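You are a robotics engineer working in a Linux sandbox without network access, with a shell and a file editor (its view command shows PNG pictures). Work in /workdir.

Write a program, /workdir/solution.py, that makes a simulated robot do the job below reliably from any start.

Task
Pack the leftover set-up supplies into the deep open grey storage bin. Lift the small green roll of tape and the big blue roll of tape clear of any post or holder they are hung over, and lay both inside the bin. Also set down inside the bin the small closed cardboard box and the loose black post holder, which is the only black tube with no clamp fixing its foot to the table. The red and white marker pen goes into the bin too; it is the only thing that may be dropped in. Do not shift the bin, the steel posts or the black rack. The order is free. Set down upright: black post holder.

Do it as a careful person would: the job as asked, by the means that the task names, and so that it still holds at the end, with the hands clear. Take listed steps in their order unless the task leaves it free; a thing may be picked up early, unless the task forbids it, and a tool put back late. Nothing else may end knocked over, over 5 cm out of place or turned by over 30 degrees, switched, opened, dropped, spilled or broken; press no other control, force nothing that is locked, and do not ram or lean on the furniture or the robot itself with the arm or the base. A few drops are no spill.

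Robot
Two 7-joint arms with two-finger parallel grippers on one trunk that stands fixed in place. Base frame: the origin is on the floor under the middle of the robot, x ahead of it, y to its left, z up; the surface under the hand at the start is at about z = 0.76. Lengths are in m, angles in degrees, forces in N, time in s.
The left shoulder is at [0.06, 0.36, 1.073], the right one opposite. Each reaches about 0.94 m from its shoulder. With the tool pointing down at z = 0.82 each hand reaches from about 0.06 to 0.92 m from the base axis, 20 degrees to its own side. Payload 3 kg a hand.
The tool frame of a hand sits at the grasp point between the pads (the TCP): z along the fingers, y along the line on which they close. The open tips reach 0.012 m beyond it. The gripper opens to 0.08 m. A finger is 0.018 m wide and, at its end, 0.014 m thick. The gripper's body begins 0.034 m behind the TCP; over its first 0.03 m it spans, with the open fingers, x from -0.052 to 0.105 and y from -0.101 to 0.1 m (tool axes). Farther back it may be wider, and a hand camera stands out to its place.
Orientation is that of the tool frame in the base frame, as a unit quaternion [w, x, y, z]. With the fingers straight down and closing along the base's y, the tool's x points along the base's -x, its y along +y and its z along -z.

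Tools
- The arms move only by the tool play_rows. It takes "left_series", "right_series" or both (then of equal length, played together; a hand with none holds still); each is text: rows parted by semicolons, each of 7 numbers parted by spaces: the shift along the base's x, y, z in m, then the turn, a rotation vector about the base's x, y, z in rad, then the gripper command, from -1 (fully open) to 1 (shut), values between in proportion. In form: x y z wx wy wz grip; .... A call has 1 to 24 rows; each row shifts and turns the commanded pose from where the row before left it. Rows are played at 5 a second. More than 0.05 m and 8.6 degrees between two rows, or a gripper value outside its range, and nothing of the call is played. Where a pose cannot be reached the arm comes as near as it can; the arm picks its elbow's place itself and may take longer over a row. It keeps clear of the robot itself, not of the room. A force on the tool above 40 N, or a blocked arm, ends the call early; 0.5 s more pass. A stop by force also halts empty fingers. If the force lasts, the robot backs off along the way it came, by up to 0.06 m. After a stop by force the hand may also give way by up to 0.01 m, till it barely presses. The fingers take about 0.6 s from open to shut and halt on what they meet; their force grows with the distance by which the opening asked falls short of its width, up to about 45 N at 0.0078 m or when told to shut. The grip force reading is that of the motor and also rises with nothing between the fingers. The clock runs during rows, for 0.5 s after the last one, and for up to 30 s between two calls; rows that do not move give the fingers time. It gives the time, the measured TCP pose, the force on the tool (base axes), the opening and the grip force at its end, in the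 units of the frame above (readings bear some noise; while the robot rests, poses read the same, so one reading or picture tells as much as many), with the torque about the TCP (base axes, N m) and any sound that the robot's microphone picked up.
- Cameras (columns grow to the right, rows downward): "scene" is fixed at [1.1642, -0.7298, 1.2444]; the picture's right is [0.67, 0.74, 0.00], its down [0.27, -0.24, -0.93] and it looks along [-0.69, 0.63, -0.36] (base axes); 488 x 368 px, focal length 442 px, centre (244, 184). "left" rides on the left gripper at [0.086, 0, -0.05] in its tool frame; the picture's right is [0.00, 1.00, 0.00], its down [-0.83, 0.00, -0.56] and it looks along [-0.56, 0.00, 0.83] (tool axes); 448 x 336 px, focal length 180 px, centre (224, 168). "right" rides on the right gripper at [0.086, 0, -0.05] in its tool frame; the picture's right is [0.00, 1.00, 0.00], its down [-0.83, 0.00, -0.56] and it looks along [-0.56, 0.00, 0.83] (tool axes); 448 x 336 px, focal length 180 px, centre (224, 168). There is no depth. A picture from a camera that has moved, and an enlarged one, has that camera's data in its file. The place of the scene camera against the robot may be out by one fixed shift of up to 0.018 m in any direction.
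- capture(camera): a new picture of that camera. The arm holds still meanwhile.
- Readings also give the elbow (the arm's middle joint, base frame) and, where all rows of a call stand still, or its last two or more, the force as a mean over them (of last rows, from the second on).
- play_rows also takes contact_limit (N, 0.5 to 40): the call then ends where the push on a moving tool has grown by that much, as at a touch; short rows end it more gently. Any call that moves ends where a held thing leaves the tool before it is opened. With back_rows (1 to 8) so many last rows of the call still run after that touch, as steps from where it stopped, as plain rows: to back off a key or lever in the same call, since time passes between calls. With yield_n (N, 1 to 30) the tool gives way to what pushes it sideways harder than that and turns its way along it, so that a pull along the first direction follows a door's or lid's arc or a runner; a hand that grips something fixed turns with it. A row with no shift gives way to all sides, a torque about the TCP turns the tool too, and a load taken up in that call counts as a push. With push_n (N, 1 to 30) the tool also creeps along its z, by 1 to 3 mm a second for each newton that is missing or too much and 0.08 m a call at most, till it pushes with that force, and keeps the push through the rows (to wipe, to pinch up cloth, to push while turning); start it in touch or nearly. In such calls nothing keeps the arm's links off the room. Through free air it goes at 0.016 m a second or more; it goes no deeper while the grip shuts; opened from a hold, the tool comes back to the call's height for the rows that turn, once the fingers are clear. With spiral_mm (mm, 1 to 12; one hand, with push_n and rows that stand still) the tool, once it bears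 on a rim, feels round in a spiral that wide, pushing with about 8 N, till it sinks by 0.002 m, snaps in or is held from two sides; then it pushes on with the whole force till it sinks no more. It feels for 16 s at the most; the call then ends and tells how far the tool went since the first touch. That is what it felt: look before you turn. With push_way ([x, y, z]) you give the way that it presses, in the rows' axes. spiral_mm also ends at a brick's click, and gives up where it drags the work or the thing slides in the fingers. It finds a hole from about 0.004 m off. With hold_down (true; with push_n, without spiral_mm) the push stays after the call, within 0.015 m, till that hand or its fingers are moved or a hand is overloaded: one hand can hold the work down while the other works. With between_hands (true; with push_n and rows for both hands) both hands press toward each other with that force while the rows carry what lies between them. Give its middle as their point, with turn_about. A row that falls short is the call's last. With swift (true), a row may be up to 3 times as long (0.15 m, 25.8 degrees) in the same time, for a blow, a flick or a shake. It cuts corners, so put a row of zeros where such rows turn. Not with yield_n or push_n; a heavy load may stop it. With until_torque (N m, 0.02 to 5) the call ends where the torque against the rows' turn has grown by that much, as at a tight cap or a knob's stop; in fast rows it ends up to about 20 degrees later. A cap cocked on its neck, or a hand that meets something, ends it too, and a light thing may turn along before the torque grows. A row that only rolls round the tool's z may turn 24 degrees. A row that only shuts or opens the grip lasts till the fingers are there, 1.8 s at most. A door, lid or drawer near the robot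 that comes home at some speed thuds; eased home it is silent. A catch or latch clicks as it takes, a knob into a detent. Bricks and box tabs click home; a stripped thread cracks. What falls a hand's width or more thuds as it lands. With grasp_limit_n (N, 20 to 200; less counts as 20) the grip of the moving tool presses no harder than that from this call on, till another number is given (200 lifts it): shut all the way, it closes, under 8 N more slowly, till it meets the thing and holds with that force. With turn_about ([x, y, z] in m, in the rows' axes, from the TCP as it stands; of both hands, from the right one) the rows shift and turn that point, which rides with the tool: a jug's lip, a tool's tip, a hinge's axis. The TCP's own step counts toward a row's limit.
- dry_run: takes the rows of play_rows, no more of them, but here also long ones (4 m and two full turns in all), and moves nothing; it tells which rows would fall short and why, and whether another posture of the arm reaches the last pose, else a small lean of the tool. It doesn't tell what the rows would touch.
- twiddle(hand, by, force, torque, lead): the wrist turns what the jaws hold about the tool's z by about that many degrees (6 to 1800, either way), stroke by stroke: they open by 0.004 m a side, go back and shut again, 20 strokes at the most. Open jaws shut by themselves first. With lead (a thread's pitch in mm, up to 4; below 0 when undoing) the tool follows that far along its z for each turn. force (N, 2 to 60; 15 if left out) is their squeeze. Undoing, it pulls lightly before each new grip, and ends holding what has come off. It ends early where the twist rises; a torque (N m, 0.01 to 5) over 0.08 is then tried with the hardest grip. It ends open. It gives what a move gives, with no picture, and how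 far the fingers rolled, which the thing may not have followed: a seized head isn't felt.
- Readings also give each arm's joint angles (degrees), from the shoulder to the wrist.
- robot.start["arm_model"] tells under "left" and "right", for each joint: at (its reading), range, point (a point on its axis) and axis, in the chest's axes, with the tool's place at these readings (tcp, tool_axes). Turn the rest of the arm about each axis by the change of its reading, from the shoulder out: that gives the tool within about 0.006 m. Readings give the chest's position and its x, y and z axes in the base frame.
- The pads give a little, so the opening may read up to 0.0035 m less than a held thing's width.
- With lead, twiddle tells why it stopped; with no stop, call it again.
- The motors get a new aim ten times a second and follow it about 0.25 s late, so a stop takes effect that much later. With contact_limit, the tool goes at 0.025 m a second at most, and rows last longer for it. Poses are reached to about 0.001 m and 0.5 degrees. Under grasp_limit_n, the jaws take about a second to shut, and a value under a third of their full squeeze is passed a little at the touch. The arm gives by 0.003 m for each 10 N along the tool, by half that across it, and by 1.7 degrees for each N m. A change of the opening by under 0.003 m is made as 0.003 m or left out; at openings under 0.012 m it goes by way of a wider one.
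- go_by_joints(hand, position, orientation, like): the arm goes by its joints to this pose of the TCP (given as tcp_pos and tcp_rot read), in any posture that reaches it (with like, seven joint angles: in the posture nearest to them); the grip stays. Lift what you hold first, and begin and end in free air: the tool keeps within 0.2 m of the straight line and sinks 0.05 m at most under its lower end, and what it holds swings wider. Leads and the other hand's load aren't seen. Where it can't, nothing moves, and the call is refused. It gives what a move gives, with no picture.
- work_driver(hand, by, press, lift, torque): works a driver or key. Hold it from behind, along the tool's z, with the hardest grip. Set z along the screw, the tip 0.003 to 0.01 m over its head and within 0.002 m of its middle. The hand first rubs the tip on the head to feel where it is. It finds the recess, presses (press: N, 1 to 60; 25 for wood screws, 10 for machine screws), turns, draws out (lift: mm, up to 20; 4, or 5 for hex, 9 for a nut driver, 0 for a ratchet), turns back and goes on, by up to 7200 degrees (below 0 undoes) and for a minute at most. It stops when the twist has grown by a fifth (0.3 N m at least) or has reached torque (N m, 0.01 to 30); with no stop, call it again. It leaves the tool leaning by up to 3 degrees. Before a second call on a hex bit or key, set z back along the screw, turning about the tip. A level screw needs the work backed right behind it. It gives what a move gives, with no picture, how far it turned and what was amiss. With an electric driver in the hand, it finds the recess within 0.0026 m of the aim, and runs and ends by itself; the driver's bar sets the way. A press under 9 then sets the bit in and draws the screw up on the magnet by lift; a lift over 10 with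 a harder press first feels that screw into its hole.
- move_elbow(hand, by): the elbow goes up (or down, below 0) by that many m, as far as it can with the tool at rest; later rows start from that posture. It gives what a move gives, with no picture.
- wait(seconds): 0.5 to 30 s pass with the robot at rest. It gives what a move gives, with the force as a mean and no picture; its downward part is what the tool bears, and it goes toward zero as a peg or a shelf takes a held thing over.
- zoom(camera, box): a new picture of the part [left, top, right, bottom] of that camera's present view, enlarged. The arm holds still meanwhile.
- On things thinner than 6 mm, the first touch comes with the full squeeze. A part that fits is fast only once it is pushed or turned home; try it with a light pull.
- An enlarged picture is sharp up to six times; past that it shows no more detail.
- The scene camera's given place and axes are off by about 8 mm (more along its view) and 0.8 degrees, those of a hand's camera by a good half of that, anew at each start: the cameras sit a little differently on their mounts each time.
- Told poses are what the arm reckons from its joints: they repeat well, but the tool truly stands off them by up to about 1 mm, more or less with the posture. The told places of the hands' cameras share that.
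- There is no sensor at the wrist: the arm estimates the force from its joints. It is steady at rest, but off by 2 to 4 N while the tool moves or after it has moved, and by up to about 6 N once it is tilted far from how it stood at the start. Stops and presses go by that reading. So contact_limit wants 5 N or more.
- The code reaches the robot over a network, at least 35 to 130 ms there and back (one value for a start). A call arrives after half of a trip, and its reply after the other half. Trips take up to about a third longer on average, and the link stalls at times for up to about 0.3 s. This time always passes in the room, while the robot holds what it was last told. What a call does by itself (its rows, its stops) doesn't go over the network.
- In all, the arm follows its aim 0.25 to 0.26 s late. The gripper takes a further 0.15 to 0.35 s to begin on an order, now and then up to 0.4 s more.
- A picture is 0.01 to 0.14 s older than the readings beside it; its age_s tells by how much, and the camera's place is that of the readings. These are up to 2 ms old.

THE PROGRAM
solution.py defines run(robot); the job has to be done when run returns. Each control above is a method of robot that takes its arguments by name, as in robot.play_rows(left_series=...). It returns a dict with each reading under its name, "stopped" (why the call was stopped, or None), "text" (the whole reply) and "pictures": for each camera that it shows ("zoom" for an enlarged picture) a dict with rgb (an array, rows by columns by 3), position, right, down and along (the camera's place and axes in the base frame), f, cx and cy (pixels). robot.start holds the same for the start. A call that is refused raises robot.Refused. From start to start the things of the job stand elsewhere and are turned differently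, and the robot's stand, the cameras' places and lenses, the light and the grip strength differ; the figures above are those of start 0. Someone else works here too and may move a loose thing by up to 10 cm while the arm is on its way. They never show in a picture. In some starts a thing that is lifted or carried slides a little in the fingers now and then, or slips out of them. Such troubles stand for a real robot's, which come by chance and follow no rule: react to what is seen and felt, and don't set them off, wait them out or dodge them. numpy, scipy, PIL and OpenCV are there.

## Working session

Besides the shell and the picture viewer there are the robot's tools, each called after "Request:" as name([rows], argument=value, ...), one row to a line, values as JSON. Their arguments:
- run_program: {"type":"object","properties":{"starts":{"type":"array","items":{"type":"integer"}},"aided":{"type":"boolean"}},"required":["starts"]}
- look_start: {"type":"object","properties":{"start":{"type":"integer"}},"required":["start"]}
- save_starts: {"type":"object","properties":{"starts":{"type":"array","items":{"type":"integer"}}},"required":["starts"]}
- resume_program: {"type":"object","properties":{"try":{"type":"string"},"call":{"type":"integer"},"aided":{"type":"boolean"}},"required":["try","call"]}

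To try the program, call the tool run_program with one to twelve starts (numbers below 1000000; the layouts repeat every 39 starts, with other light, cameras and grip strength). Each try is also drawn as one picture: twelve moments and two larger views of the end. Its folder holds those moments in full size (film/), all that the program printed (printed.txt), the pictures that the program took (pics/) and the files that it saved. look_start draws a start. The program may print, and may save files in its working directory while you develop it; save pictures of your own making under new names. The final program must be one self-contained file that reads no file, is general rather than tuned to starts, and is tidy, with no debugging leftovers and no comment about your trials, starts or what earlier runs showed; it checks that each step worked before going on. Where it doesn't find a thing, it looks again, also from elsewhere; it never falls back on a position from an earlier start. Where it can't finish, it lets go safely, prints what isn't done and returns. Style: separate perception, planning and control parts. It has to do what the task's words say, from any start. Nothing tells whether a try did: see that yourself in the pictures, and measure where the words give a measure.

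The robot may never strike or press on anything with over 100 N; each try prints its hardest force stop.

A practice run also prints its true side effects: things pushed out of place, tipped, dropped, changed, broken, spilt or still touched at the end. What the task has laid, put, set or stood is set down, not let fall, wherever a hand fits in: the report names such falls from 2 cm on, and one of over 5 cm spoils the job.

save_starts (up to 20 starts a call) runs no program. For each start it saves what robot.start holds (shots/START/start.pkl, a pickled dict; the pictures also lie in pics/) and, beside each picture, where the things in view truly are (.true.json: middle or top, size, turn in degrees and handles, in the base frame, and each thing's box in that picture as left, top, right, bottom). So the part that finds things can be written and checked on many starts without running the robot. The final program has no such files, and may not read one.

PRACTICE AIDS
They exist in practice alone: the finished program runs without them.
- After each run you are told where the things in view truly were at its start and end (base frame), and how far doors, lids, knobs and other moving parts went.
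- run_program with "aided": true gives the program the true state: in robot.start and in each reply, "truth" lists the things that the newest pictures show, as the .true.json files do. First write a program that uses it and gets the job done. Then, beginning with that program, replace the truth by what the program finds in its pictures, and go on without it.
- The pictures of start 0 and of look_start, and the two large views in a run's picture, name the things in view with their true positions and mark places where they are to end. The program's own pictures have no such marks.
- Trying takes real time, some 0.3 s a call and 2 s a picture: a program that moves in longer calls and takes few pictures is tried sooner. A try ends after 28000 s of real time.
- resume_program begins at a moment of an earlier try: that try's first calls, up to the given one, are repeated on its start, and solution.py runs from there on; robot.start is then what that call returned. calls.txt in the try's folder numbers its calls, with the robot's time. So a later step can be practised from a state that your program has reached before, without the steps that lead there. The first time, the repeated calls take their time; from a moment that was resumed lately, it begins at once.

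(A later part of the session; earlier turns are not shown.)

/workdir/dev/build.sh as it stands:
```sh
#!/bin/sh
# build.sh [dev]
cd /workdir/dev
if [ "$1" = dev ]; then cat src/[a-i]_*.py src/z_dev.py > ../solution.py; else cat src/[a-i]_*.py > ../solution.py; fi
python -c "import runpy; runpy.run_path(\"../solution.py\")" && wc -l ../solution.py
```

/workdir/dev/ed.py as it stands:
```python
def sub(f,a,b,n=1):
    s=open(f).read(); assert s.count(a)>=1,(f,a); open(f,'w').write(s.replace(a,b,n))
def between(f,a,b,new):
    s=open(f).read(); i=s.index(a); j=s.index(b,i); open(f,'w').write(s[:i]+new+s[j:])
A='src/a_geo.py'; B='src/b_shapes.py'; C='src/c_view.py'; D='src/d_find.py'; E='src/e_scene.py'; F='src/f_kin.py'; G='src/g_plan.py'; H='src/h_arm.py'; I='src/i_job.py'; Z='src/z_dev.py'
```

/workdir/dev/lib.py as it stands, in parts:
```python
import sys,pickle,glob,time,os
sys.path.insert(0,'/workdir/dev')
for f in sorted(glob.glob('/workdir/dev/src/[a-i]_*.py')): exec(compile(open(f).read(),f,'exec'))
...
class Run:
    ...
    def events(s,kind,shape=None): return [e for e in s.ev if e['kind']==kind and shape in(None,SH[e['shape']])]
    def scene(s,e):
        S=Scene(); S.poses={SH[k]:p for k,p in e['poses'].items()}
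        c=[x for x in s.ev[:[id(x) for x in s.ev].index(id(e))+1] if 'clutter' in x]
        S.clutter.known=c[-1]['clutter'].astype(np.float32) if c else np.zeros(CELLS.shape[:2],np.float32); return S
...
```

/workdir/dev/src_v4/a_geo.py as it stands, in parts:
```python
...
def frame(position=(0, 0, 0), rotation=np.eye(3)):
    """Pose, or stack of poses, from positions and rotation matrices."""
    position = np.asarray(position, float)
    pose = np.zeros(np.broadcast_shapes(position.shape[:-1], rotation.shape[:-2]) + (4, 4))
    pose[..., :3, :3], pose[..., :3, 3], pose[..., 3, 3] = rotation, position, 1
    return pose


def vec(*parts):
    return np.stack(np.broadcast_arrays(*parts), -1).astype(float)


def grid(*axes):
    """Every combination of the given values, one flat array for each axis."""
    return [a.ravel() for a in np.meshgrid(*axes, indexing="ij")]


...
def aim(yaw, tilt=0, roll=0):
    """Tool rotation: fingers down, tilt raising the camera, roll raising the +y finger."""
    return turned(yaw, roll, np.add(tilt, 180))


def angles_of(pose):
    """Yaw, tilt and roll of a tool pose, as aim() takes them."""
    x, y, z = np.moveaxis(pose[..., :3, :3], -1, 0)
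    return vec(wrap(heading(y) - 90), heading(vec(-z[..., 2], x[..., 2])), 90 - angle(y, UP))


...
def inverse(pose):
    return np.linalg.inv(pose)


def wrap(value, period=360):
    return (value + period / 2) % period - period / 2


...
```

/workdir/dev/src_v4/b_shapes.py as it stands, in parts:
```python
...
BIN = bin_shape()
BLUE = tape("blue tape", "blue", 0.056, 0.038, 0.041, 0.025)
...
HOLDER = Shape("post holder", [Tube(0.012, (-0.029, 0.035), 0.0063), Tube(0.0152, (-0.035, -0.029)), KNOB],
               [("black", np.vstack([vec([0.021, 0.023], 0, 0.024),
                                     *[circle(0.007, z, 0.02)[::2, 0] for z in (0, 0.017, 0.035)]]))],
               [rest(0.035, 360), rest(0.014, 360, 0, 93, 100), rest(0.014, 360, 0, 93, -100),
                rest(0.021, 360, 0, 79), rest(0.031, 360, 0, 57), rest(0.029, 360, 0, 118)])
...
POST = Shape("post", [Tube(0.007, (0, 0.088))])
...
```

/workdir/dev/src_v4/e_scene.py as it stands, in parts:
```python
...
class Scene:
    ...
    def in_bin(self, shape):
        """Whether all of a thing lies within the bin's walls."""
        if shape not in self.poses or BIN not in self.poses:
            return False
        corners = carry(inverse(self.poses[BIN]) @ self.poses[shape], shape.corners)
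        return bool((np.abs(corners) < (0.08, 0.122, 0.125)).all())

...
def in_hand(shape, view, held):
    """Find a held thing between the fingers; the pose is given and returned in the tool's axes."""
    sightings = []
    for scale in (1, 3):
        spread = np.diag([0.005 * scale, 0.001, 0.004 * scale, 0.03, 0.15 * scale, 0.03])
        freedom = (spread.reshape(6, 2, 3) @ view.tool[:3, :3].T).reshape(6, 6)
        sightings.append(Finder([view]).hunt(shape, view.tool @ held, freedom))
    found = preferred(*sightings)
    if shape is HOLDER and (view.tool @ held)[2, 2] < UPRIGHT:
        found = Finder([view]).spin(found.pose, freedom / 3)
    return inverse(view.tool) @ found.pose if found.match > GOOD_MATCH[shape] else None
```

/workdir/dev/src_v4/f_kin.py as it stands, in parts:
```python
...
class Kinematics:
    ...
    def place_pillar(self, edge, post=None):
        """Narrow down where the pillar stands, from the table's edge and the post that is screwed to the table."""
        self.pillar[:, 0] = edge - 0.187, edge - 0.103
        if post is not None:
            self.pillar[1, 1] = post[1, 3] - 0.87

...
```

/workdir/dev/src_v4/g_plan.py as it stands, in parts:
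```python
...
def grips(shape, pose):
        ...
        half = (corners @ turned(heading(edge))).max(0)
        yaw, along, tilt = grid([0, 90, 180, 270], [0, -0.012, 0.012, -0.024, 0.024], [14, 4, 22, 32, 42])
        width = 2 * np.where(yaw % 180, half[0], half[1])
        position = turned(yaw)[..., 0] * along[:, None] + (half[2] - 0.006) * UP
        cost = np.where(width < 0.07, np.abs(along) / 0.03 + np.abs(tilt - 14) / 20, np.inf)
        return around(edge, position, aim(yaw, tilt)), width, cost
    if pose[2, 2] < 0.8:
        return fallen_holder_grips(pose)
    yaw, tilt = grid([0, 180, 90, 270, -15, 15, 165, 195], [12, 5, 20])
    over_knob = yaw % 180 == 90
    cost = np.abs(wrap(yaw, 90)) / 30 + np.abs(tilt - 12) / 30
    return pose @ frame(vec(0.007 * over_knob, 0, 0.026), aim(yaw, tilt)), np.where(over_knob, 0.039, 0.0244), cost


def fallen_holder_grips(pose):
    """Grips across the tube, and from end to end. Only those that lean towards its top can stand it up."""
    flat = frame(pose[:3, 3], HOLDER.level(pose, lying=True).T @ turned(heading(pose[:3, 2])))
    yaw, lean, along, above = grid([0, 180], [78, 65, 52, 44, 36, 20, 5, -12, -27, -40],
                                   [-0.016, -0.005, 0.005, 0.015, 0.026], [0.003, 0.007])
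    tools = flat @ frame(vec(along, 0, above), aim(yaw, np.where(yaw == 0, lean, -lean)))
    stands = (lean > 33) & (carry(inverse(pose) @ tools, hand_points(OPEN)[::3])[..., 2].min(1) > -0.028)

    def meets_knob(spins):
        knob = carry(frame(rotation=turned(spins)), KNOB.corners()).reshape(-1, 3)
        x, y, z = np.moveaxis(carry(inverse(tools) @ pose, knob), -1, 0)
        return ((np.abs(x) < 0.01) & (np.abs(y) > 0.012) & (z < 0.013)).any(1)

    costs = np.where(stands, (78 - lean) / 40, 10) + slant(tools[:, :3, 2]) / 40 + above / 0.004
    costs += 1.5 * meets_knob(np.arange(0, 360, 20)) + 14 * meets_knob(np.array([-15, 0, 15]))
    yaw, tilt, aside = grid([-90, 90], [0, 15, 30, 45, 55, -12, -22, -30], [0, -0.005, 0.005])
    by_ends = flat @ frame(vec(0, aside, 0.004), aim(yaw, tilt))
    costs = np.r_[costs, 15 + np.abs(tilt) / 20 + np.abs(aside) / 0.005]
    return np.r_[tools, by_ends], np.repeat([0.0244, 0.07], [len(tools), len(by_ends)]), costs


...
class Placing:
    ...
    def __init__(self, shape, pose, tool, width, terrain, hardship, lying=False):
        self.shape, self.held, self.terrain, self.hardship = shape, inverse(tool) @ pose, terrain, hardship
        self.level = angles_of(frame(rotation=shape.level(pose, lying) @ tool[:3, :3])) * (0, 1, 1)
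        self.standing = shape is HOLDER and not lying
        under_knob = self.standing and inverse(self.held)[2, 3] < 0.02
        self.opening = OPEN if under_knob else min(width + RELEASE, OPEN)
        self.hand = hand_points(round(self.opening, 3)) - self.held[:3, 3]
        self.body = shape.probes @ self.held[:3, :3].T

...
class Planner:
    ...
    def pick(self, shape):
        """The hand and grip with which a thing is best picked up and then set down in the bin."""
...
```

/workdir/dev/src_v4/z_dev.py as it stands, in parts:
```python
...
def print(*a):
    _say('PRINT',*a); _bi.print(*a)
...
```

```bash
cd /workdir/dev; cat > /tmp/p.py <<'EOF'
import sys; sys.path.insert(0,'/workdir/dev')
from ed import *
between(G,"    yaw, tilt = grid([0, 180, 90, 270, -15","\n\n\ndef fallen_holder_grips",'''    yaw, tilt, height = grid([0, 180, 90, 270, -15, 15, 165, 195], [12, 5, 20, 26], [0.011, 0.018, 0.026])
    over_knob = yaw % 180 == 90
    cost = np.abs(wrap(yaw, 90)) / 30 + np.abs(tilt - 12) / 30 + 0.5 * over_knob + (height - 0.011) / 0.005
    cost[over_knob & (height < 0.015)] = np.inf
    return pose @ frame(vec(0.007 * over_knob, 0, height), aim(yaw, tilt)), np.where(over_knob, 0.039, 0.0244), cost''')
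sub(G,"under_knob = self.standing and inverse(self.held)[2, 3] < 0.02","under_knob = self.standing and inverse(self.held)[2, 3] < 0.008")
sub(E,"np.diag([0.005 * scale, 0.001, 0.004 * scale,","np.diag([0.005 * scale, 0.001 * scale, 0.004 * scale,")
EOF
python /tmp/p.py; cat > q7.py <<'EOF'
from lib import *
for d in sum([sorted(glob.glob('/workdir/runs/%s*'%a)) for a in sys.argv[1:]],[]):
    R=Run(d); e=R.events('pick',HOLDER)[0]
    S=R.scene(e); S.clutter.edge=S.poses[BLUE][0,3]-.16
    for K in R.K.values(): K.place_pillar(S.clutter.edge,S.poses.get(POST))
    P=Planner(S,R.K); pose=S.poses[HOLDER]; t0=time.time(); pk=P.pick(HOLDER); h=inverse(pose)@pk.tool
    pl=P.in_bin(pk.hand,HOLDER,pose,pk.tool,pk.width); B=inverse(S.poses[BIN])
    print(d[-12:],pk.hand,round(pk.cost,1),pk.cramped,pk.width,angles_of(pk.tool).round(),'along %.3f'%h[2,3],'| place %.1f'%pl.cost,(B@pl.rest)[:3,3].round(3),angles_of(B@pl.tool).round(),'%.0fs'%(time.time()-t0),flush=True)
EOF
time python q7.py 017_ 024_
```

```text
017_start102 left 2.9 False 0.039 [-101.   12.    0.] along 0.018 | place 1.0 [-0.045 -0.068  0.039] [ 2. 12.  0.] 2s
017_start103 right 2.6 False 0.0244 [169.  12.   0.] along 0.011 | place 2.6 [-0.039 -0.067  0.039] [ 3. 12.  0.] 1s
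017_start105 left 2.9 False 0.039 [-102.   12.    0.] along 0.018 | place 1.0 [-0.045 -0.068  0.039] [ 2. 12.  0.] 1s
017_start109 right 2.6 False 0.0244 [166.  12.   0.] along 0.011 | place 2.6 [ 0.039 -0.067  0.039] [177.  12.   0.] 1s
017_start111 right 3.2 False 0.0244 [172.  21.  -0.] along 0.011 | place 2.7 [-0.038 -0.068  0.039] [13. 26. -0.] 1s
017_start116 left 2.9 False 0.039 [-103.   12.    0.] along 0.018 | place 1.0 [-0.045 -0.068  0.039] [ 2. 12.  0.] 2s
/017_start78 right 2.7 False 0.039 [90. 20.  0.] along 0.018 | place 0.6 [ 0.049 -0.068  0.039] [-180.   20.    0.] 2s
/017_start79 right 2.9 False 0.039 [76. 12.  0.] along 0.018 | place 1.0 [ 0.045 -0.068  0.039] [178.  12.   0.] 2s
/017_start82 right 2.7 False 0.0244 [-178.   12.    0.] along 0.011 | place 2.6 [-0.039 -0.067  0.039] [ 3. 12.  0.] 1s
/017_start86 left 2.9 False 0.039 [-105.   12.    0.] along 0.018 | place 1.0 [-0.045 -0.068  0.039] [ 2. 12.  0.] 3s
/017_start93 left 2.9 False 0.039 [-98.  12.   0.] along 0.018 | place 1.0 [-0.045 -0.068  0.039] [ 2. 12.  0.] 2s
/017_start98 left 2.9 False 0.039 [79. 12.  0.] along 0.018 | place 1.0 [ 0.045 -0.068  0.039] [178.  12.   0.] 1s
024_start119 left 3.1 False 0.039 [-91.  20.   0.] along 0.018 | place 0.9 [-0.048 -0.069  0.039] [ 4. 20.  0.] 1s
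024_start123 right 2.6 False 0.0244 [169.  12.   0.] along 0.011 | place 2.6 [ 0.039 -0.067  0.039] [177.  12.   0.] 1s
024_start124 right 2.6 False 0.0244 [169.  12.   0.] along 0.011 | place 2.6 [ 0.039 -0.067  0.039] [177.  12.   0.] 2s
024_start126 left 2.9 False 0.039 [-101.   12.    0.] along 0.018 | place 1.0 [-0.045 -0.068  0.039] [ 2. 12.  0.] 1s
024_start128 right 2.6 False 0.0244 [168.  12.   0.] along 0.011 | place 2.6 [-0.039 -0.067  0.039] [ 3. 12.  0.] 1s
024_start129 right 2.7 False 0.0244 [169.  12.   0.] along 0.011 | place 2.6 [ 0.039 -0.067  0.039] [177.  12.   0.] 2s
real	0m31.432s
user	0m31.283s
sys	0m1.492s
```

```bash
cd /workdir/dev; cat > /tmp/p.py <<'EOF'
import sys; sys.path.insert(0,'/workdir/dev')
from ed import *
between(G,"    yaw, tilt, height = grid([0, 180, 90, 270, -15","    return pose @ frame(vec(0.007",'''    yaw, tilt, height = grid([0, 180, 90, 270, -15, 15, 165, 195], [12, 5, 20, 26], [0.016, 0.021, 0.026])
    over_knob = yaw % 180 == 90
    cost = np.abs(wrap(yaw, 90)) / 30 + np.abs(tilt - 12) / 30 + (height - 0.016) / 0.005
''')
EOF
python /tmp/p.py; time python q7.py 017_ 024_; ./build.sh dev
```

```text
017_start102 left 1.1 False 0.039 [-101.   12.    0.] along 0.016 | place 1.1 [-0.045 -0.068  0.039] [ 2. 12.  0.] 1s
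017_start103 left 0.5 False 0.039 [79. 20.  0.] along 0.016 | place 0.2 [ 0.049 -0.069  0.039] [176.  20.   0.] 2s
017_start105 left 1.1 False 0.039 [-102.   12.    0.] along 0.016 | place 1.1 [-0.045 -0.068  0.039] [ 2. 12.  0.] 1s
017_start109 left 1.1 False 0.039 [-104.   12.    0.] along 0.016 | place 1.1 [-0.045 -0.068  0.039] [ 2. 12.  0.] 2s
017_start111 left 1.6 False 0.039 [-98.  12.  -5.] along 0.016 | place 1.1 [-0.045 -0.068  0.039] [ 2. 12. -0.] 2s
017_start116 left 1.1 False 0.039 [-103.   12.    0.] along 0.016 | place 1.1 [-0.045 -0.068  0.039] [ 2. 12.  0.] 1s
/017_start78 right 0.9 False 0.039 [90. 20.  0.] along 0.016 | place 0.6 [ 0.049 -0.068  0.039] [-180.   20.    0.] 2s
/017_start79 right 1.1 False 0.039 [76. 12.  0.] along 0.016 | place 1.1 [ 0.045 -0.068  0.039] [178.  12.   0.] 1s
/017_start82 left 2.0 False 0.039 [92. 26.  0.] along 0.016 | place 1.3 [ 0.048 -0.067  0.039] [174.  26.   0.] 2s
/017_start86 left 1.1 False 0.039 [-105.   12.    0.] along 0.016 | place 1.1 [-0.045 -0.068  0.039] [ 2. 12.  0.] 1s
/017_start93 left 1.1 False 0.039 [-98.  12.   0.] along 0.016 | place 1.1 [-0.045 -0.068  0.039] [ 2. 12.  0.] 1s
/017_start98 left 1.1 False 0.039 [79. 12.  0.] along 0.016 | place 1.1 [ 0.045 -0.068  0.039] [178.  12.   0.] 1s
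024_start119 left 1.2 False 0.039 [-91.  20.   0.] along 0.016 | place 1.0 [-0.048 -0.068  0.039] [ 4. 20.  0.] 1s
024_start123 left 1.1 False 0.039 [-101.   12.    0.] along 0.016 | place 1.1 [-0.045 -0.068  0.039] [ 2. 12.  0.] 1s
024_start124 left 1.1 False 0.039 [-101.   12.    0.] along 0.016 | place 1.1 [-0.045 -0.068  0.039] [ 2. 12.  0.] 1s
024_start126 left 1.1 False 0.039 [-101.   12.    0.] along 0.016 | place 1.1 [-0.045 -0.068  0.039] [ 2. 12.  0.] 1s
024_start128 left 1.4 False 0.039 [78. 20.  0.] along 0.016 | place 1.1 [ 0.049 -0.069  0.039] [176.  20.   0.] 1s
024_start129 left 1.1 False 0.039 [-101.   12.    0.] along 0.016 | place 1.1 [-0.045 -0.068  0.039] [ 2. 12.  0.] 1s
1865 ../solution.py
real	0m23.788s
user	0m24.423s
sys	0m0.940s
```

Request:
run_program(starts=[158,159,161,162,163,165,166,167,168,169,170,172], aided=true)

```text
start 158: the program ran to its end; ended at 547 s after 302 calls; force stops 0; side effects: none; picture: runs/025_start158/film.png
truly, at the start (base frame, m): masking tape middle [0.67, 0.133, 0.772], turned -90.0 degrees; parts bin top [0.624, -0.08, 0.764], turned 28.0 degrees; short screw box middle [0.729, -0.347, 0.785], turned 152.0 degrees; insulating tape middle [0.81, 0.335, 0.784], turned -90.0 degrees; tall post holder middle [0.665, 0.15, 0.795], turned -90.0 degrees; marker pen middle [0.556, 0.289, 0.769], turned 77.0 degrees; parts bin middle [0.624, -0.08, 0.822], turned 28.0 degrees; waveplate lever middle [0.864, -0.079, 0.854], turned to -0.0 degrees (shut 0.0, open 46.0); hex key middle [0.785, -0.19, 0.762], turned -90.0 degrees; beam shutter middle [0.86, -0.342, 0.865], slid to 0.0 (shut 0.0, open 0.025); filter wheel middle [0.884, -0.268, 0.845], turned to 0.0 degrees (shut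 0.0, open 270.0); cured mirror middle [0.783, -0.05, 0.768], turned -98.0 degrees
truly, at the end (base frame, m): masking tape middle [0.601, -0.055, 0.776], turned 52.0 degrees; parts bin top [0.624, -0.08, 0.764], turned 28.0 degrees; short screw box middle [0.635, -0.141, 0.789], turned -151.0 degrees; insulating tape middle [0.599, -0.051, 0.773], turned -163.0 degrees; tall post holder middle [0.695, -0.115, 0.799], turned 33.0 degrees; marker pen middle [0.615, -0.039, 0.797], turned 106.0 degrees; parts bin middle [0.624, -0.08, 0.822], turned 28.0 degrees
truly, parts that move: waveplate lever turns from 0 (shut) to 46 (open) degrees: -0 at the start, -0 to -0 on the way, -0 at the end; beam shutter slides from 0 (shut) to 25 (open) mm: 0 at the start, 0 to 0 on the way, 0 at the end; filter wheel turns from 0 (shut) to 270 (open) degrees: 0 at the start, 0 to 0 on the way, 0 at the end; upper mirror knob turns from 0 (shut) to 120 (open) degrees: 0 at the start, 0 to 0 on the way, 0 at the end; lower mirror knob turns from 0 (shut) to 120 (open) degrees: 0 at the start, 0 to 0 on the way, 0 at the end; laser key switch turns from 0 (shut) to 90 (open) degrees: 0 at the start, 0 to 0 on the way, 0 at the end; pump laser shutter slides from 0 (shut) to 40 (open) mm: 40 at the start, 40 to 40 on the way, 40 at the end
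box: stopped in row 12 (right hand): the held thing left the tool; the commanded pose is now the measured one
Everything is in the bin.

start 159: the program ran to its end; ended at 586 s after 326 calls; force stops 0; side effects: none; picture: runs/025_start159/film.png
truly, at the start (base frame, m): masking tape middle [0.57, 0.033, 0.772], turned -90.0 degrees; parts bin top [0.505, -0.253, 0.764], turned 75.0 degrees; short screw box middle [0.487, -0.404, 0.785], turned -174.0 degrees; insulating tape middle [0.71, 0.235, 0.784], turned -90.0 degrees; tall post holder middle [0.565, 0.05, 0.795], turned -90.0 degrees; marker pen middle [0.616, 0.402, 0.769], turned -88.0 degrees; parts bin middle [0.505, -0.253, 0.822], turned 75.0 degrees; upper mirror knob middle [0.717, 0.018, 0.862], turned to 0.0 degrees (shut 0.0, open 120.0); lower mirror knob middle [0.741, 0.042, 0.828], turned to 0.0 degrees (shut 0.0, open 120.0); long optical post middle [0.71, 0.229, 0.803], turned -90.0 degrees; short optical post middle [0.71, 0.19, 0.791], turned -90.0 degrees; beam shutter middle [0.76, -0.442, 0.865], slid to 0.0 (shut 0.0, open 0.025); medium optical post middle [0.8, 0.12, 0.79], turned -90.0 degrees; waveplate lever middle [0.764, -0.178, 0.854], turned to -0.0 degrees (shut 0.0, open 46.0); post rack middle [0.71, 0.17, 0.773], turned -90.0 degrees; filter wheel middle [0.784, -0.368, 0.845], turned to 0.0 degrees (shut 0.0, open 270.0)
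truly, at the end (base frame, m): masking tape middle [0.467, -0.253, 0.776], turned -23.0 degrees; parts bin top [0.505, -0.253, 0.764], turned 75.0 degrees; short screw box middle [0.487, -0.404, 0.785], turned -174.0 degrees; insulating tape middle [0.466, -0.254, 0.773], turned 95.0 degrees; tall post holder middle [0.577, -0.224, 0.799], turned 85.0 degrees; marker pen middle [0.463, -0.24, 0.798], turned 171.0 degrees; parts bin middle [0.505, -0.253, 0.822], turned 75.0 degrees
truly, parts that move: upper mirror knob turns from 0 (shut) to 120 (open) degrees: 0 at the start, 0 to 0 on the way, 0 at the end; lower mirror knob turns from 0 (shut) to 120 (open) degrees: 0 at the start, 0 to 0 on the way, 0 at the end; beam shutter slides from 0 (shut) to 25 (open) mm: 0 at the start, 0 to 0 on the way, 0 at the end; waveplate lever turns from 0 (shut) to 46 (open) degrees: -0 at the start, -0 to -0 on the way, -0 at the end; filter wheel turns from 0 (shut) to 270 (open) degrees: 0 at the start, 0 to 0 on the way, 0 at the end
green tape: stopped in row 13 (left hand): the held thing left the tool; the commanded pose is now the measured one
green tape: it cannot be set down there as it is held
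Not done: box

start 161: the program ran to its end; ended at 549 s after 298 calls; force stops 0; side effects: none; picture: runs/025_start161/film.png
truly, at the start (base frame, m): masking tape middle [0.62, 0.133, 0.772], turned -90.0 degrees; parts bin top [0.609, -0.143, 0.764], turned -175.0 degrees; short screw box middle [0.57, -0.392, 0.785], turned -169.0 degrees; insulating tape middle [0.76, 0.335, 0.784], turned -90.0 degrees; tall post holder middle [0.615, 0.15, 0.795], turned -90.0 degrees; marker pen middle [0.573, 0.311, 0.769], turned -76.0 degrees; parts bin middle [0.609, -0.143, 0.822], turned -175.0 degrees; upper mirror knob middle [0.767, 0.118, 0.862], turned to 0.0 degrees (shut 0.0, open 120.0); lower mirror knob middle [0.791, 0.142, 0.828], turned to 0.0 degrees (shut 0.0, open 120.0); waveplate lever middle [0.814, -0.078, 0.854], turned to -0.0 degrees (shut 0.0, open 46.0); beam shutter middle [0.81, -0.342, 0.865], slid to 0.0 (shut 0.0, open 0.025); cured mirror middle [0.733, -0.05, 0.768], turned -98.0 degrees; filter wheel middle [0.834, -0.268, 0.845], turned to 0.0 degrees (shut 0.0, open 270.0)
truly, at the end (base frame, m): masking tape middle [0.605, -0.172, 0.776], turned -172.0 degrees; parts bin top [0.609, -0.143, 0.764], turned -175.0 degrees; short screw box middle [0.586, -0.081, 0.789], turned -175.0 degrees; insulating tape middle [0.608, -0.172, 0.773], turned -142.0 degrees; tall post holder middle [0.65, -0.077, 0.799], turned -163.0 degrees; marker pen middle [0.61, -0.178, 0.798], turned -85.0 degrees; parts bin middle [0.609, -0.143, 0.822], turned -175.0 degrees
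truly, parts that move: upper mirror knob turns from 0 (shut) to 120 (open) degrees: 0 at the start, 0 to 0 on the way, 0 at the end; lower mirror knob turns from 0 (shut) to 120 (open) degrees: 0 at the start, 0 to 0 on the way, 0 at the end; waveplate lever turns from 0 (shut) to 46 (open) degrees: -0 at the start, -0 to -0 on the way, -0 at the end; beam shutter slides from 0 (shut) to 25 (open) mm: 0 at the start, 0 to 0 on the way, 0 at the end; filter wheel turns from 0 (shut) to 270 (open) degrees: 0 at the start, 0 to 0 on the way, 0 at the end; laser key switch turns from 0 (shut) to 90 (open) degrees: 0 at the start, 0 to 0 on the way, 0 at the end; pump laser shutter slides from 0 (shut) to 40 (open) mm: 40 at the start, 40 to 40 on the way, 40 at the end
Everything is in the bin.

start 162: the program ran to its end; ended at 660 s after 356 calls; force stops 0; side effects: none; picture: runs/025_start162/film.png
truly, at the start (base frame, m): masking tape middle [0.62, 0.133, 0.772], turned -90.0 degrees; parts bin top [0.565, -0.082, 0.764], turned -88.0 degrees; short screw box middle [0.523, -0.415, 0.785], turned -129.0 degrees; insulating tape middle [0.76, 0.335, 0.784], turned -90.0 degrees; tall post holder middle [0.615, 0.15, 0.795], turned -90.0 degrees; marker pen middle [0.661, 0.266, 0.769], turned 47.0 degrees; parts bin middle [0.565, -0.082, 0.822], turned -88.0 degrees; long optical post middle [0.76, 0.329, 0.803], turned -90.0 degrees; upper mirror knob middle [0.767, 0.118, 0.862], turned to 0.0 degrees (shut 0.0, open 120.0); short optical post middle [0.76, 0.29, 0.791], turned -90.0 degrees; post rack middle [0.76, 0.27, 0.773], turned -90.0 degrees; lower mirror knob middle [0.791, 0.142, 0.828], turned to 0.0 degrees (shut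 0.0, open 120.0); waveplate lever middle [0.814, -0.079, 0.854], turned to -0.0 degrees (shut 0.0, open 46.0); beam shutter middle [0.81, -0.342, 0.865], slid to 0.0 (shut 0.0, open 0.025)
truly, at the end (base frame, m): masking tape middle [0.596, -0.071, 0.776], turned -91.0 degrees; parts bin top [0.565, -0.082, 0.764], turned -88.0 degrees; short screw box middle [0.507, -0.102, 0.789], turned -82.0 degrees; insulating tape middle [0.599, -0.072, 0.773], turned 74.0 degrees; tall post holder middle [0.5, -0.038, 0.799], turned -74.0 degrees; marker pen middle [0.605, -0.079, 0.798], turned 172.0 degrees; parts bin middle [0.565, -0.082, 0.822], turned -88.0 degrees
truly, parts that move: upper mirror knob turns from 0 (shut) to 120 (open) degrees: 0 at the start, 0 to 0 on the way, 0 at the end; lower mirror knob turns from 0 (shut) to 120 (open) degrees: 0 at the start, 0 to 0 on the way, 0 at the end; waveplate lever turns from 0 (shut) to 46 (open) degrees: -0 at the start, -0 to -0 on the way, -0 at the end; beam shutter slides from 0 (shut) to 25 (open) mm: 0 at the start, 0 to 0 on the way, 0 at the end; filter wheel turns from 0 (shut) to 270 (open) degrees: 0 at the start, 0 to 0 on the way, 0 at the end; pump laser shutter slides from 0 (shut) to 40 (open) mm: 40 at the start, 40 to 40 on the way, 40 at the end
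box: it is no longer where it was
box: stopped in row 16 (right hand): the held thing left the tool; the commanded pose is now the measured one
Everything is in the bin.

start 163: the program ran to its end; ended at 570 s after 310 calls; force stops 0; side effects: none; picture: runs/025_start163/film.png
truly, at the start (base frame, m): masking tape middle [0.57, 0.183, 0.772], turned -90.0 degrees; parts bin top [0.507, -0.043, 0.764], turned -112.0 degrees; short screw box middle [0.538, -0.358, 0.785], turned -90.0 degrees; insulating tape middle [0.71, 0.385, 0.784], turned -90.0 degrees; tall post holder middle [0.566, 0.2, 0.795], turned -90.0 degrees; marker pen middle [0.435, 0.583, 0.769], turned 53.0 degrees; parts bin middle [0.507, -0.043, 0.822], turned -112.0 degrees; upper mirror knob middle [0.717, 0.168, 0.862], turned to 0.0 degrees (shut 0.0, open 120.0); waveplate lever middle [0.764, -0.029, 0.854], turned to -0.0 degrees (shut 0.0, open 46.0); lower mirror knob middle [0.741, 0.192, 0.828], turned to 0.0 degrees (shut 0.0, open 120.0); beam shutter middle [0.76, -0.292, 0.865], slid to 0.0 (shut 0.0, open 0.025); filter wheel middle [0.784, -0.218, 0.845], turned to 0.0 degrees (shut 0.0, open 270.0); short optical post middle [0.71, 0.34, 0.791], turned -90.0 degrees; long optical post middle [0.71, 0.379, 0.803], turned -90.0 degrees; post rack middle [0.71, 0.32, 0.773], turned -90.0 degrees; hex key middle [0.685, -0.14, 0.762], turned -90.0 degrees
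truly, at the end (base frame, m): masking tape middle [0.549, -0.048, 0.776], turned 131.0 degrees; parts bin top [0.507, -0.043, 0.764], turned -112.0 degrees; short screw box middle [0.452, -0.041, 0.789], turned -112.0 degrees; insulating tape middle [0.549, -0.046, 0.773], turned 49.0 degrees; tall post holder middle [0.467, 0.023, 0.799], turned -100.0 degrees; marker pen middle [0.545, -0.069, 0.807], turned -15.0 degrees; parts bin middle [0.507, -0.043, 0.822], turned -112.0 degrees
truly, parts that move: upper mirror knob turns from 0 (shut) to 120 (open) degrees: 0 at the start, 0 to 0 on the way, 0 at the end; waveplate lever turns from 0 (shut) to 46 (open) degrees: -0 at the start, -0 to -0 on the way, -0 at the end; lower mirror knob turns from 0 (shut) to 120 (open) degrees: 0 at the start, 0 to 0 on the way, 0 at the end; beam shutter slides from 0 (shut) to 25 (open) mm: 0 at the start, 0 to 0 on the way, 0 at the end; filter wheel turns from 0 (shut) to 270 (open) degrees: 0 at the start, 0 to 0 on the way, 0 at the end; meter hold button slides from 0 (shut) to 4 (open) mm: -0 at the start, -0 to -0 on the way, -0 at the end
Everything is in the bin.

start 165: the program ran to its end; ended at 557 s after 301 calls; force stops 0; side effects: none; picture: runs/025_start165/film.png
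truly, at the start (base frame, m): masking tape middle [0.62, 0.133, 0.772], turned -90.0 degrees; parts bin top [0.521, -0.064, 0.764], turned -7.0 degrees; short screw box middle [0.638, -0.42, 0.785], turned -88.0 degrees; insulating tape middle [0.76, 0.335, 0.784], turned -90.0 degrees; tall post holder middle [0.615, 0.15, 0.795], turned -90.0 degrees; marker pen middle [0.542, 0.381, 0.769], turned -148.0 degrees; parts bin middle [0.521, -0.064, 0.822], turned -7.0 degrees; upper mirror knob middle [0.767, 0.118, 0.862], turned to 0.0 degrees (shut 0.0, open 120.0); long optical post middle [0.76, 0.329, 0.803], turned -90.0 degrees; lower mirror knob middle [0.791, 0.142, 0.828], turned to 0.0 degrees (shut 0.0, open 120.0); short optical post middle [0.76, 0.29, 0.791], turned -90.0 degrees; waveplate lever middle [0.814, -0.079, 0.854], turned to -0.0 degrees (shut 0.0, open 46.0); beam shutter middle [0.81, -0.342, 0.865], slid to 0.0 (shut 0.0, open 0.025); hex key middle [0.735, -0.19, 0.762], turned -90.0 degrees; filter wheel middle [0.834, -0.268, 0.845], turned to 0.0 degrees (shut 0.0, open 270.0); post rack middle [0.76, 0.27, 0.773], turned -90.0 degrees
truly, at the end (base frame, m): masking tape middle [0.53, -0.031, 0.776], turned 82.0 degrees; parts bin top [0.521, -0.064, 0.764], turned -7.0 degrees; short screw box middle [0.532, -0.127, 0.789], turned -11.0 degrees; insulating tape middle [0.531, -0.029, 0.773], turned 9.0 degrees; tall post holder middle [0.468, -0.118, 0.799], turned 5.0 degrees; marker pen middle [0.525, -0.023, 0.798], turned -97.0 degrees; parts bin middle [0.521, -0.064, 0.822], turned -7.0 degrees
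truly, parts that move: upper mirror knob turns from 0 (shut) to 120 (open) degrees: 0 at the start, 0 to 0 on the way, 0 at the end; lower mirror knob turns from 0 (shut) to 120 (open) degrees: 0 at the start, 0 to 0 on the way, 0 at the end; waveplate lever turns from 0 (shut) to 46 (open) degrees: -0 at the start, -0 to -0 on the way, -0 at the end; beam shutter slides from 0 (shut) to 25 (open) mm: 0 at the start, 0 to 0 on the way, 0 at the end; filter wheel turns from 0 (shut) to 270 (open) degrees: 0 at the start, 0 to 0 on the way, 0 at the end
Everything is in the bin.

start 166: the program ran to its end; ended at 699 s after 381 calls; force stops 0; side effects: none; picture: runs/025_start166/film.png
truly, at the start (base frame, m): masking tape middle [0.62, 0.183, 0.772], turned -90.0 degrees; parts bin top [0.578, -0.107, 0.764], turned 17.0 degrees; short screw box middle [0.634, -0.309, 0.785], turned -70.0 degrees; insulating tape middle [0.76, 0.385, 0.784], turned -90.0 degrees; tall post holder middle [0.616, 0.2, 0.795], turned -90.0 degrees; marker pen middle [0.584, 0.492, 0.769], turned 8.0 degrees; parts bin middle [0.578, -0.107, 0.822], turned 17.0 degrees; beam shutter middle [0.81, -0.292, 0.865], slid to 0.0 (shut 0.0, open 0.025); filter wheel middle [0.834, -0.218, 0.845], turned to 0.0 degrees (shut 0.0, open 270.0); hex key middle [0.735, -0.14, 0.762], turned -90.0 degrees; waveplate lever middle [0.814, -0.029, 0.854], turned to -0.0 degrees (shut 0.0, open 46.0); upper mirror knob middle [0.767, 0.168, 0.862], turned to 0.0 degrees (shut 0.0, open 120.0); cured mirror middle [0.733, 0.0, 0.768], turned -98.0 degrees
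truly, at the end (base frame, m): masking tape middle [0.562, -0.081, 0.776], turned 144.0 degrees; parts bin top [0.578, -0.107, 0.764], turned 17.0 degrees; short screw box middle [0.577, -0.174, 0.789], turned 17.0 degrees; insulating tape middle [0.562, -0.078, 0.773], turned 172.0 degrees; tall post holder middle [0.639, -0.155, 0.799], turned 25.0 degrees; marker pen middle [0.566, -0.074, 0.798], turned -68.0 degrees; parts bin middle [0.578, -0.107, 0.822], turned 17.0 degrees
truly, parts that move: beam shutter slides from 0 (shut) to 25 (open) mm: 0 at the start, 0 to 0 on the way, 0 at the end; filter wheel turns from 0 (shut) to 270 (open) degrees: 0 at the start, 0 to 0 on the way, 0 at the end; waveplate lever turns from 0 (shut) to 46 (open) degrees: -0 at the start, -0 to -0 on the way, -0 at the end; upper mirror knob turns from 0 (shut) to 120 (open) degrees: 0 at the start, 0 to 0 on the way, 0 at the end; lower mirror knob turns from 0 (shut) to 120 (open) degrees: 0 at the start, 0 to 0 on the way, 0 at the end
blue tape: stopped in row 5 (right hand): the held thing left the tool; the commanded pose is now the measured one
blue tape: it is no longer where it was
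box: stopped in row 4 (right hand): the held thing left the tool; the commanded pose is now the measured one
marker pen: stopped (left hand): the held thing left the tool; the commanded pose is now the measured one
Everything is in the bin.

start 167: the program ran to its end; ended at 517 s after 280 calls; force stops 0; side effects: none; picture: runs/025_start167/film.png
truly, at the start (base frame, m): masking tape middle [0.67, 0.083, 0.772], turned -90.0 degrees; parts bin top [0.602, -0.127, 0.764], turned 109.0 degrees; short screw box middle [0.589, -0.344, 0.785], turned 11.0 degrees; insulating tape middle [0.81, 0.285, 0.784], turned -90.0 degrees; tall post holder middle [0.665, 0.1, 0.795], turned -90.0 degrees; marker pen middle [0.57, 0.424, 0.769], turned -106.0 degrees; parts bin middle [0.602, -0.127, 0.822], turned 109.0 degrees
truly, at the end (base frame, m): masking tape middle [0.559, -0.134, 0.776], turned 119.0 degrees; parts bin top [0.602, -0.127, 0.764], turned 109.0 degrees; short screw box middle [0.655, -0.128, 0.789], turned 102.0 degrees; insulating tape middle [0.557, -0.135, 0.773], turned 124.0 degrees; tall post holder middle [0.642, -0.065, 0.799], turned 113.0 degrees; marker pen middle [0.557, -0.141, 0.797], turned -6.0 degrees; parts bin middle [0.602, -0.127, 0.822], turned 109.0 degrees
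truly, parts that move: upper mirror knob turns from 0 (shut) to 120 (open) degrees: 0 at the start, 0 to 0 on the way, 0 at the end; lower mirror knob turns from 0 (shut) to 120 (open) degrees: 0 at the start, 0 to 0 on the way, 0 at the end; waveplate lever turns from 0 (shut) to 46 (open) degrees: -0 at the start, -0 to -0 on the way, -0 at the end; filter wheel turns from 0 (shut) to 270 (open) degrees: 0 at the start, 0 to 0 on the way, 0 at the end; beam shutter slides from 0 (shut) to 25 (open) mm: 0 at the start, 0 to 0 on the way, 0 at the end
Everything is in the bin.

start 168: the program ran to its end; ended at 674 s after 369 calls; force stops 0; side effects: none; picture: runs/025_start168/film.png
truly, at the start (base frame, m): masking tape middle [0.67, 0.133, 0.772], turned -90.0 degrees; parts bin top [0.646, -0.128, 0.764], turned -173.0 degrees; short screw box middle [0.75, -0.445, 0.785], turned 133.0 degrees; insulating tape middle [0.81, 0.335, 0.784], turned -90.0 degrees; tall post holder middle [0.665, 0.15, 0.795], turned -90.0 degrees; marker pen middle [0.64, 0.457, 0.769], turned 69.0 degrees; parts bin middle [0.646, -0.128, 0.822], turned -173.0 degrees; long optical post middle [0.81, 0.329, 0.803], turned -90.0 degrees; upper mirror knob middle [0.817, 0.118, 0.862], turned to 0.0 degrees (shut 0.0, open 120.0); short optical post middle [0.81, 0.29, 0.791], turned -90.0 degrees; post rack middle [0.81, 0.27, 0.773], turned -90.0 degrees; lower mirror knob middle [0.841, 0.142, 0.828], turned to 0.0 degrees (shut 0.0, open 120.0)
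truly, at the end (base frame, m): masking tape middle [0.657, -0.165, 0.776], turned 54.0 degrees; parts bin top [0.646, -0.128, 0.764], turned -173.0 degrees; short screw box middle [0.618, -0.073, 0.789], turned -177.0 degrees; insulating tape middle [0.656, -0.165, 0.773], turned -9.0 degrees; tall post holder middle [0.685, -0.062, 0.799], turned -161.0 degrees; marker pen middle [0.638, -0.17, 0.797], turned -65.0 degrees; parts bin middle [0.646, -0.128, 0.822], turned -173.0 degrees
truly, parts that move: upper mirror knob turns from 0 (shut) to 120 (open) degrees: 0 at the start, 0 to 0 on the way, 0 at the end; lower mirror knob turns from 0 (shut) to 120 (open) degrees: 0 at the start, 0 to 0 on the way, 0 at the end; waveplate lever turns from 0 (shut) to 46 (open) degrees: -0 at the start, -0 to -0 on the way, -0 at the end; filter wheel turns from 0 (shut) to 270 (open) degrees: 0 at the start, 0 to 0 on the way, 0 at the end; beam shutter slides from 0 (shut) to 25 (open) mm: 0 at the start, 0 to 0 on the way, 0 at the end; pump laser shutter slides from 0 (shut) to 40 (open) mm: 40 at the start, 40 to 40 on the way, 40 at the end
box: stopped in row 7 (right hand): the held thing left the tool; the commanded pose is now the measured one
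box: stopped in row 3 (right hand): the held thing left the tool; the commanded pose is now the measured one
Everything is in the bin.

start 169: the program ran to its end; ended at 574 s after 314 calls; force stops 0; side effects: none; picture: runs/025_start169/film.png
truly, at the start (base frame, m): masking tape middle [0.67, 0.133, 0.772], turned -90.0 degrees; parts bin top [0.612, -0.127, 0.764], turned -153.0 degrees; short screw box middle [0.539, -0.392, 0.785], turned 17.0 degrees; insulating tape middle [0.81, 0.335, 0.784], turned -90.0 degrees; tall post holder middle [0.665, 0.15, 0.795], turned -90.0 degrees; marker pen middle [0.653, 0.463, 0.769], turned 105.0 degrees; parts bin middle [0.612, -0.127, 0.822], turned -153.0 degrees; beam shutter middle [0.86, -0.342, 0.865], slid to 0.0 (shut 0.0, open 0.025); long optical post middle [0.81, 0.329, 0.803], turned -90.0 degrees; upper mirror knob middle [0.817, 0.118, 0.862], turned to 0.0 degrees (shut 0.0, open 120.0); short optical post middle [0.81, 0.29, 0.791], turned -90.0 degrees; filter wheel middle [0.884, -0.268, 0.845], turned to 0.0 degrees (shut 0.0, open 270.0); post rack middle [0.81, 0.27, 0.773], turned -90.0 degrees; lower mirror knob middle [0.841, 0.142, 0.828], turned to 0.0 degrees (shut 0.0, open 120.0); hex key middle [0.785, -0.19, 0.762], turned -90.0 degrees
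truly, at the end (base frame, m): masking tape middle [0.621, -0.16, 0.776], turned 135.0 degrees; parts bin top [0.612, -0.127, 0.764], turned -153.0 degrees; short screw box middle [0.566, -0.082, 0.789], turned 22.0 degrees; insulating tape middle [0.622, -0.162, 0.773], turned -136.0 degrees; tall post holder middle [0.626, -0.053, 0.799], turned -151.0 degrees; marker pen middle [0.631, -0.163, 0.798], turned -58.0 degrees; parts bin middle [0.612, -0.127, 0.822], turned -153.0 degrees
truly, parts that move: beam shutter slides from 0 (shut) to 25 (open) mm: 0 at the start, 0 to 0 on the way, 0 at the end; upper mirror knob turns from 0 (shut) to 120 (open) degrees: 0 at the start, 0 to 0 on the way, 0 at the end; filter wheel turns from 0 (shut) to 270 (open) degrees: 0 at the start, 0 to 0 on the way, 0 at the end; lower mirror knob turns from 0 (shut) to 120 (open) degrees: 0 at the start, 0 to 0 on the way, 0 at the end; waveplate lever turns from 0 (shut) to 46 (open) degrees: -0 at the start, -0 to -0 on the way, -0 at the end; pump laser shutter slides from 0 (shut) to 40 (open) mm: 40 at the start, 40 to 40 on the way, 40 at the end
blue tape: it is no longer where it was
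Everything is in the bin.

start 170: the program ran to its end; ended at 516 s after 284 calls; force stops 0; side effects: none; picture: runs/025_start170/film.png
truly, at the start (base frame, m): masking tape middle [0.72, 0.033, 0.772], turned -90.0 degrees; parts bin top [0.668, -0.158, 0.764], turned 79.0 degrees; short screw box middle [0.612, -0.395, 0.785], turned 149.0 degrees; insulating tape middle [0.86, 0.235, 0.784], turned -90.0 degrees; tall post holder middle [0.715, 0.05, 0.795], turned -90.0 degrees; marker pen middle [0.763, 0.24, 0.769], turned 103.0 degrees; parts bin middle [0.668, -0.158, 0.822], turned 79.0 degrees; upper mirror knob middle [0.867, 0.018, 0.862], turned to 0.0 degrees (shut 0.0, open 120.0); long optical post middle [0.86, 0.229, 0.803], turned -90.0 degrees; short optical post middle [0.86, 0.19, 0.791], turned -90.0 degrees; lower mirror knob middle [0.891, 0.042, 0.828], turned to 0.0 degrees (shut 0.0, open 120.0); post rack middle [0.86, 0.17, 0.773], turned -90.0 degrees
truly, at the end (base frame, m): masking tape middle [0.636, -0.16, 0.776], turned 167.0 degrees; parts bin top [0.668, -0.158, 0.764], turned 79.0 degrees; short screw box middle [0.727, -0.147, 0.789], turned 85.0 degrees; insulating tape middle [0.86, 0.235, 0.784], turned -90.0 degrees; tall post holder middle [0.73, -0.213, 0.799], turned -177.0 degrees; marker pen middle [0.625, -0.15, 0.797], turned 165.0 degrees; parts bin middle [0.668, -0.158, 0.822], turned 79.0 degrees
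truly, parts that move: upper mirror knob turns from 0 (shut) to 120 (open) degrees: 0 at the start, 0 to 0 on the way, 0 at the end; lower mirror knob turns from 0 (shut) to 120 (open) degrees: 0 at the start, 0 to 0 on the way, 0 at the end; waveplate lever turns from 0 (shut) to 46 (open) degrees: -0 at the start, -0 to -0 on the way, -0 at the end; filter wheel turns from 0 (shut) to 270 (open) degrees: 0 at the start, 0 to 0 on the way, 0 at the end; beam shutter slides from 0 (shut) to 25 (open) mm: 0 at the start, 0 to 0 on the way, 0 at the end
marker pen: stopped in row 4 (left hand): the held thing left the tool; the commanded pose is now the measured one
Not done: green tape

start 172: the program ran to its end; ended at 518 s after 275 calls; force stops 0; side effects: none; picture: runs/025_start172/film.png
truly, at the start (base frame, m): masking tape middle [0.67, 0.233, 0.772], turned -90.0 degrees; parts bin top [0.595, -0.034, 0.764], turned 103.0 degrees; short screw box middle [0.524, -0.208, 0.785], turned -87.0 degrees; insulating tape middle [0.81, 0.435, 0.784], turned -90.0 degrees; tall post holder middle [0.666, 0.25, 0.795], turned -90.0 degrees; marker pen middle [0.59, 0.394, 0.769], turned 177.0 degrees; parts bin middle [0.595, -0.034, 0.822], turned 103.0 degrees; beam shutter middle [0.86, -0.242, 0.865], slid to 0.0 (shut 0.0, open 0.025); filter wheel middle [0.884, -0.168, 0.845], turned to 0.0 degrees (shut 0.0, open 270.0); hex key middle [0.785, -0.09, 0.762], turned -90.0 degrees; waveplate lever middle [0.864, 0.021, 0.854], turned to -0.0 degrees (shut 0.0, open 46.0); cured mirror middle [0.783, 0.05, 0.768], turned -98.0 degrees; upper mirror knob middle [0.817, 0.218, 0.862], turned to 0.0 degrees (shut 0.0, open 120.0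); long optical post middle [0.81, 0.429, 0.803], turned -90.0 degrees
truly, at the end (base frame, m): masking tape middle [0.562, -0.034, 0.776], turned -122.0 degrees; parts bin top [0.595, -0.034, 0.764], turned 103.0 degrees; short screw box middle [0.659, -0.04, 0.789], turned -79.0 degrees; insulating tape middle [0.558, -0.035, 0.773], turned 119.0 degrees; tall post holder middle [0.647, 0.024, 0.799], turned 113.0 degrees; marker pen middle [0.56, -0.051, 0.797], turned 6.0 degrees; parts bin middle [0.595, -0.034, 0.822], turned 103.0 degrees
truly, parts that move: beam shutter slides from 0 (shut) to 25 (open) mm: 0 at the start, 0 to 0 on the way, 0 at the end; filter wheel turns from 0 (shut) to 270 (open) degrees: 0 at the start, 0 to 0 on the way, 0 at the end; waveplate lever turns from 0 (shut) to 46 (open) degrees: -0 at the start, -0 to -0 on the way, -0 at the end; upper mirror knob turns from 0 (shut) to 120 (open) degrees: 0 at the start, 0 to 0 on the way, 0 at the end; lower mirror knob turns from 0 (shut) to 120 (open) degrees: 0 at the start, 0 to 0 on the way, 0 at the end
Everything is in the bin.
```

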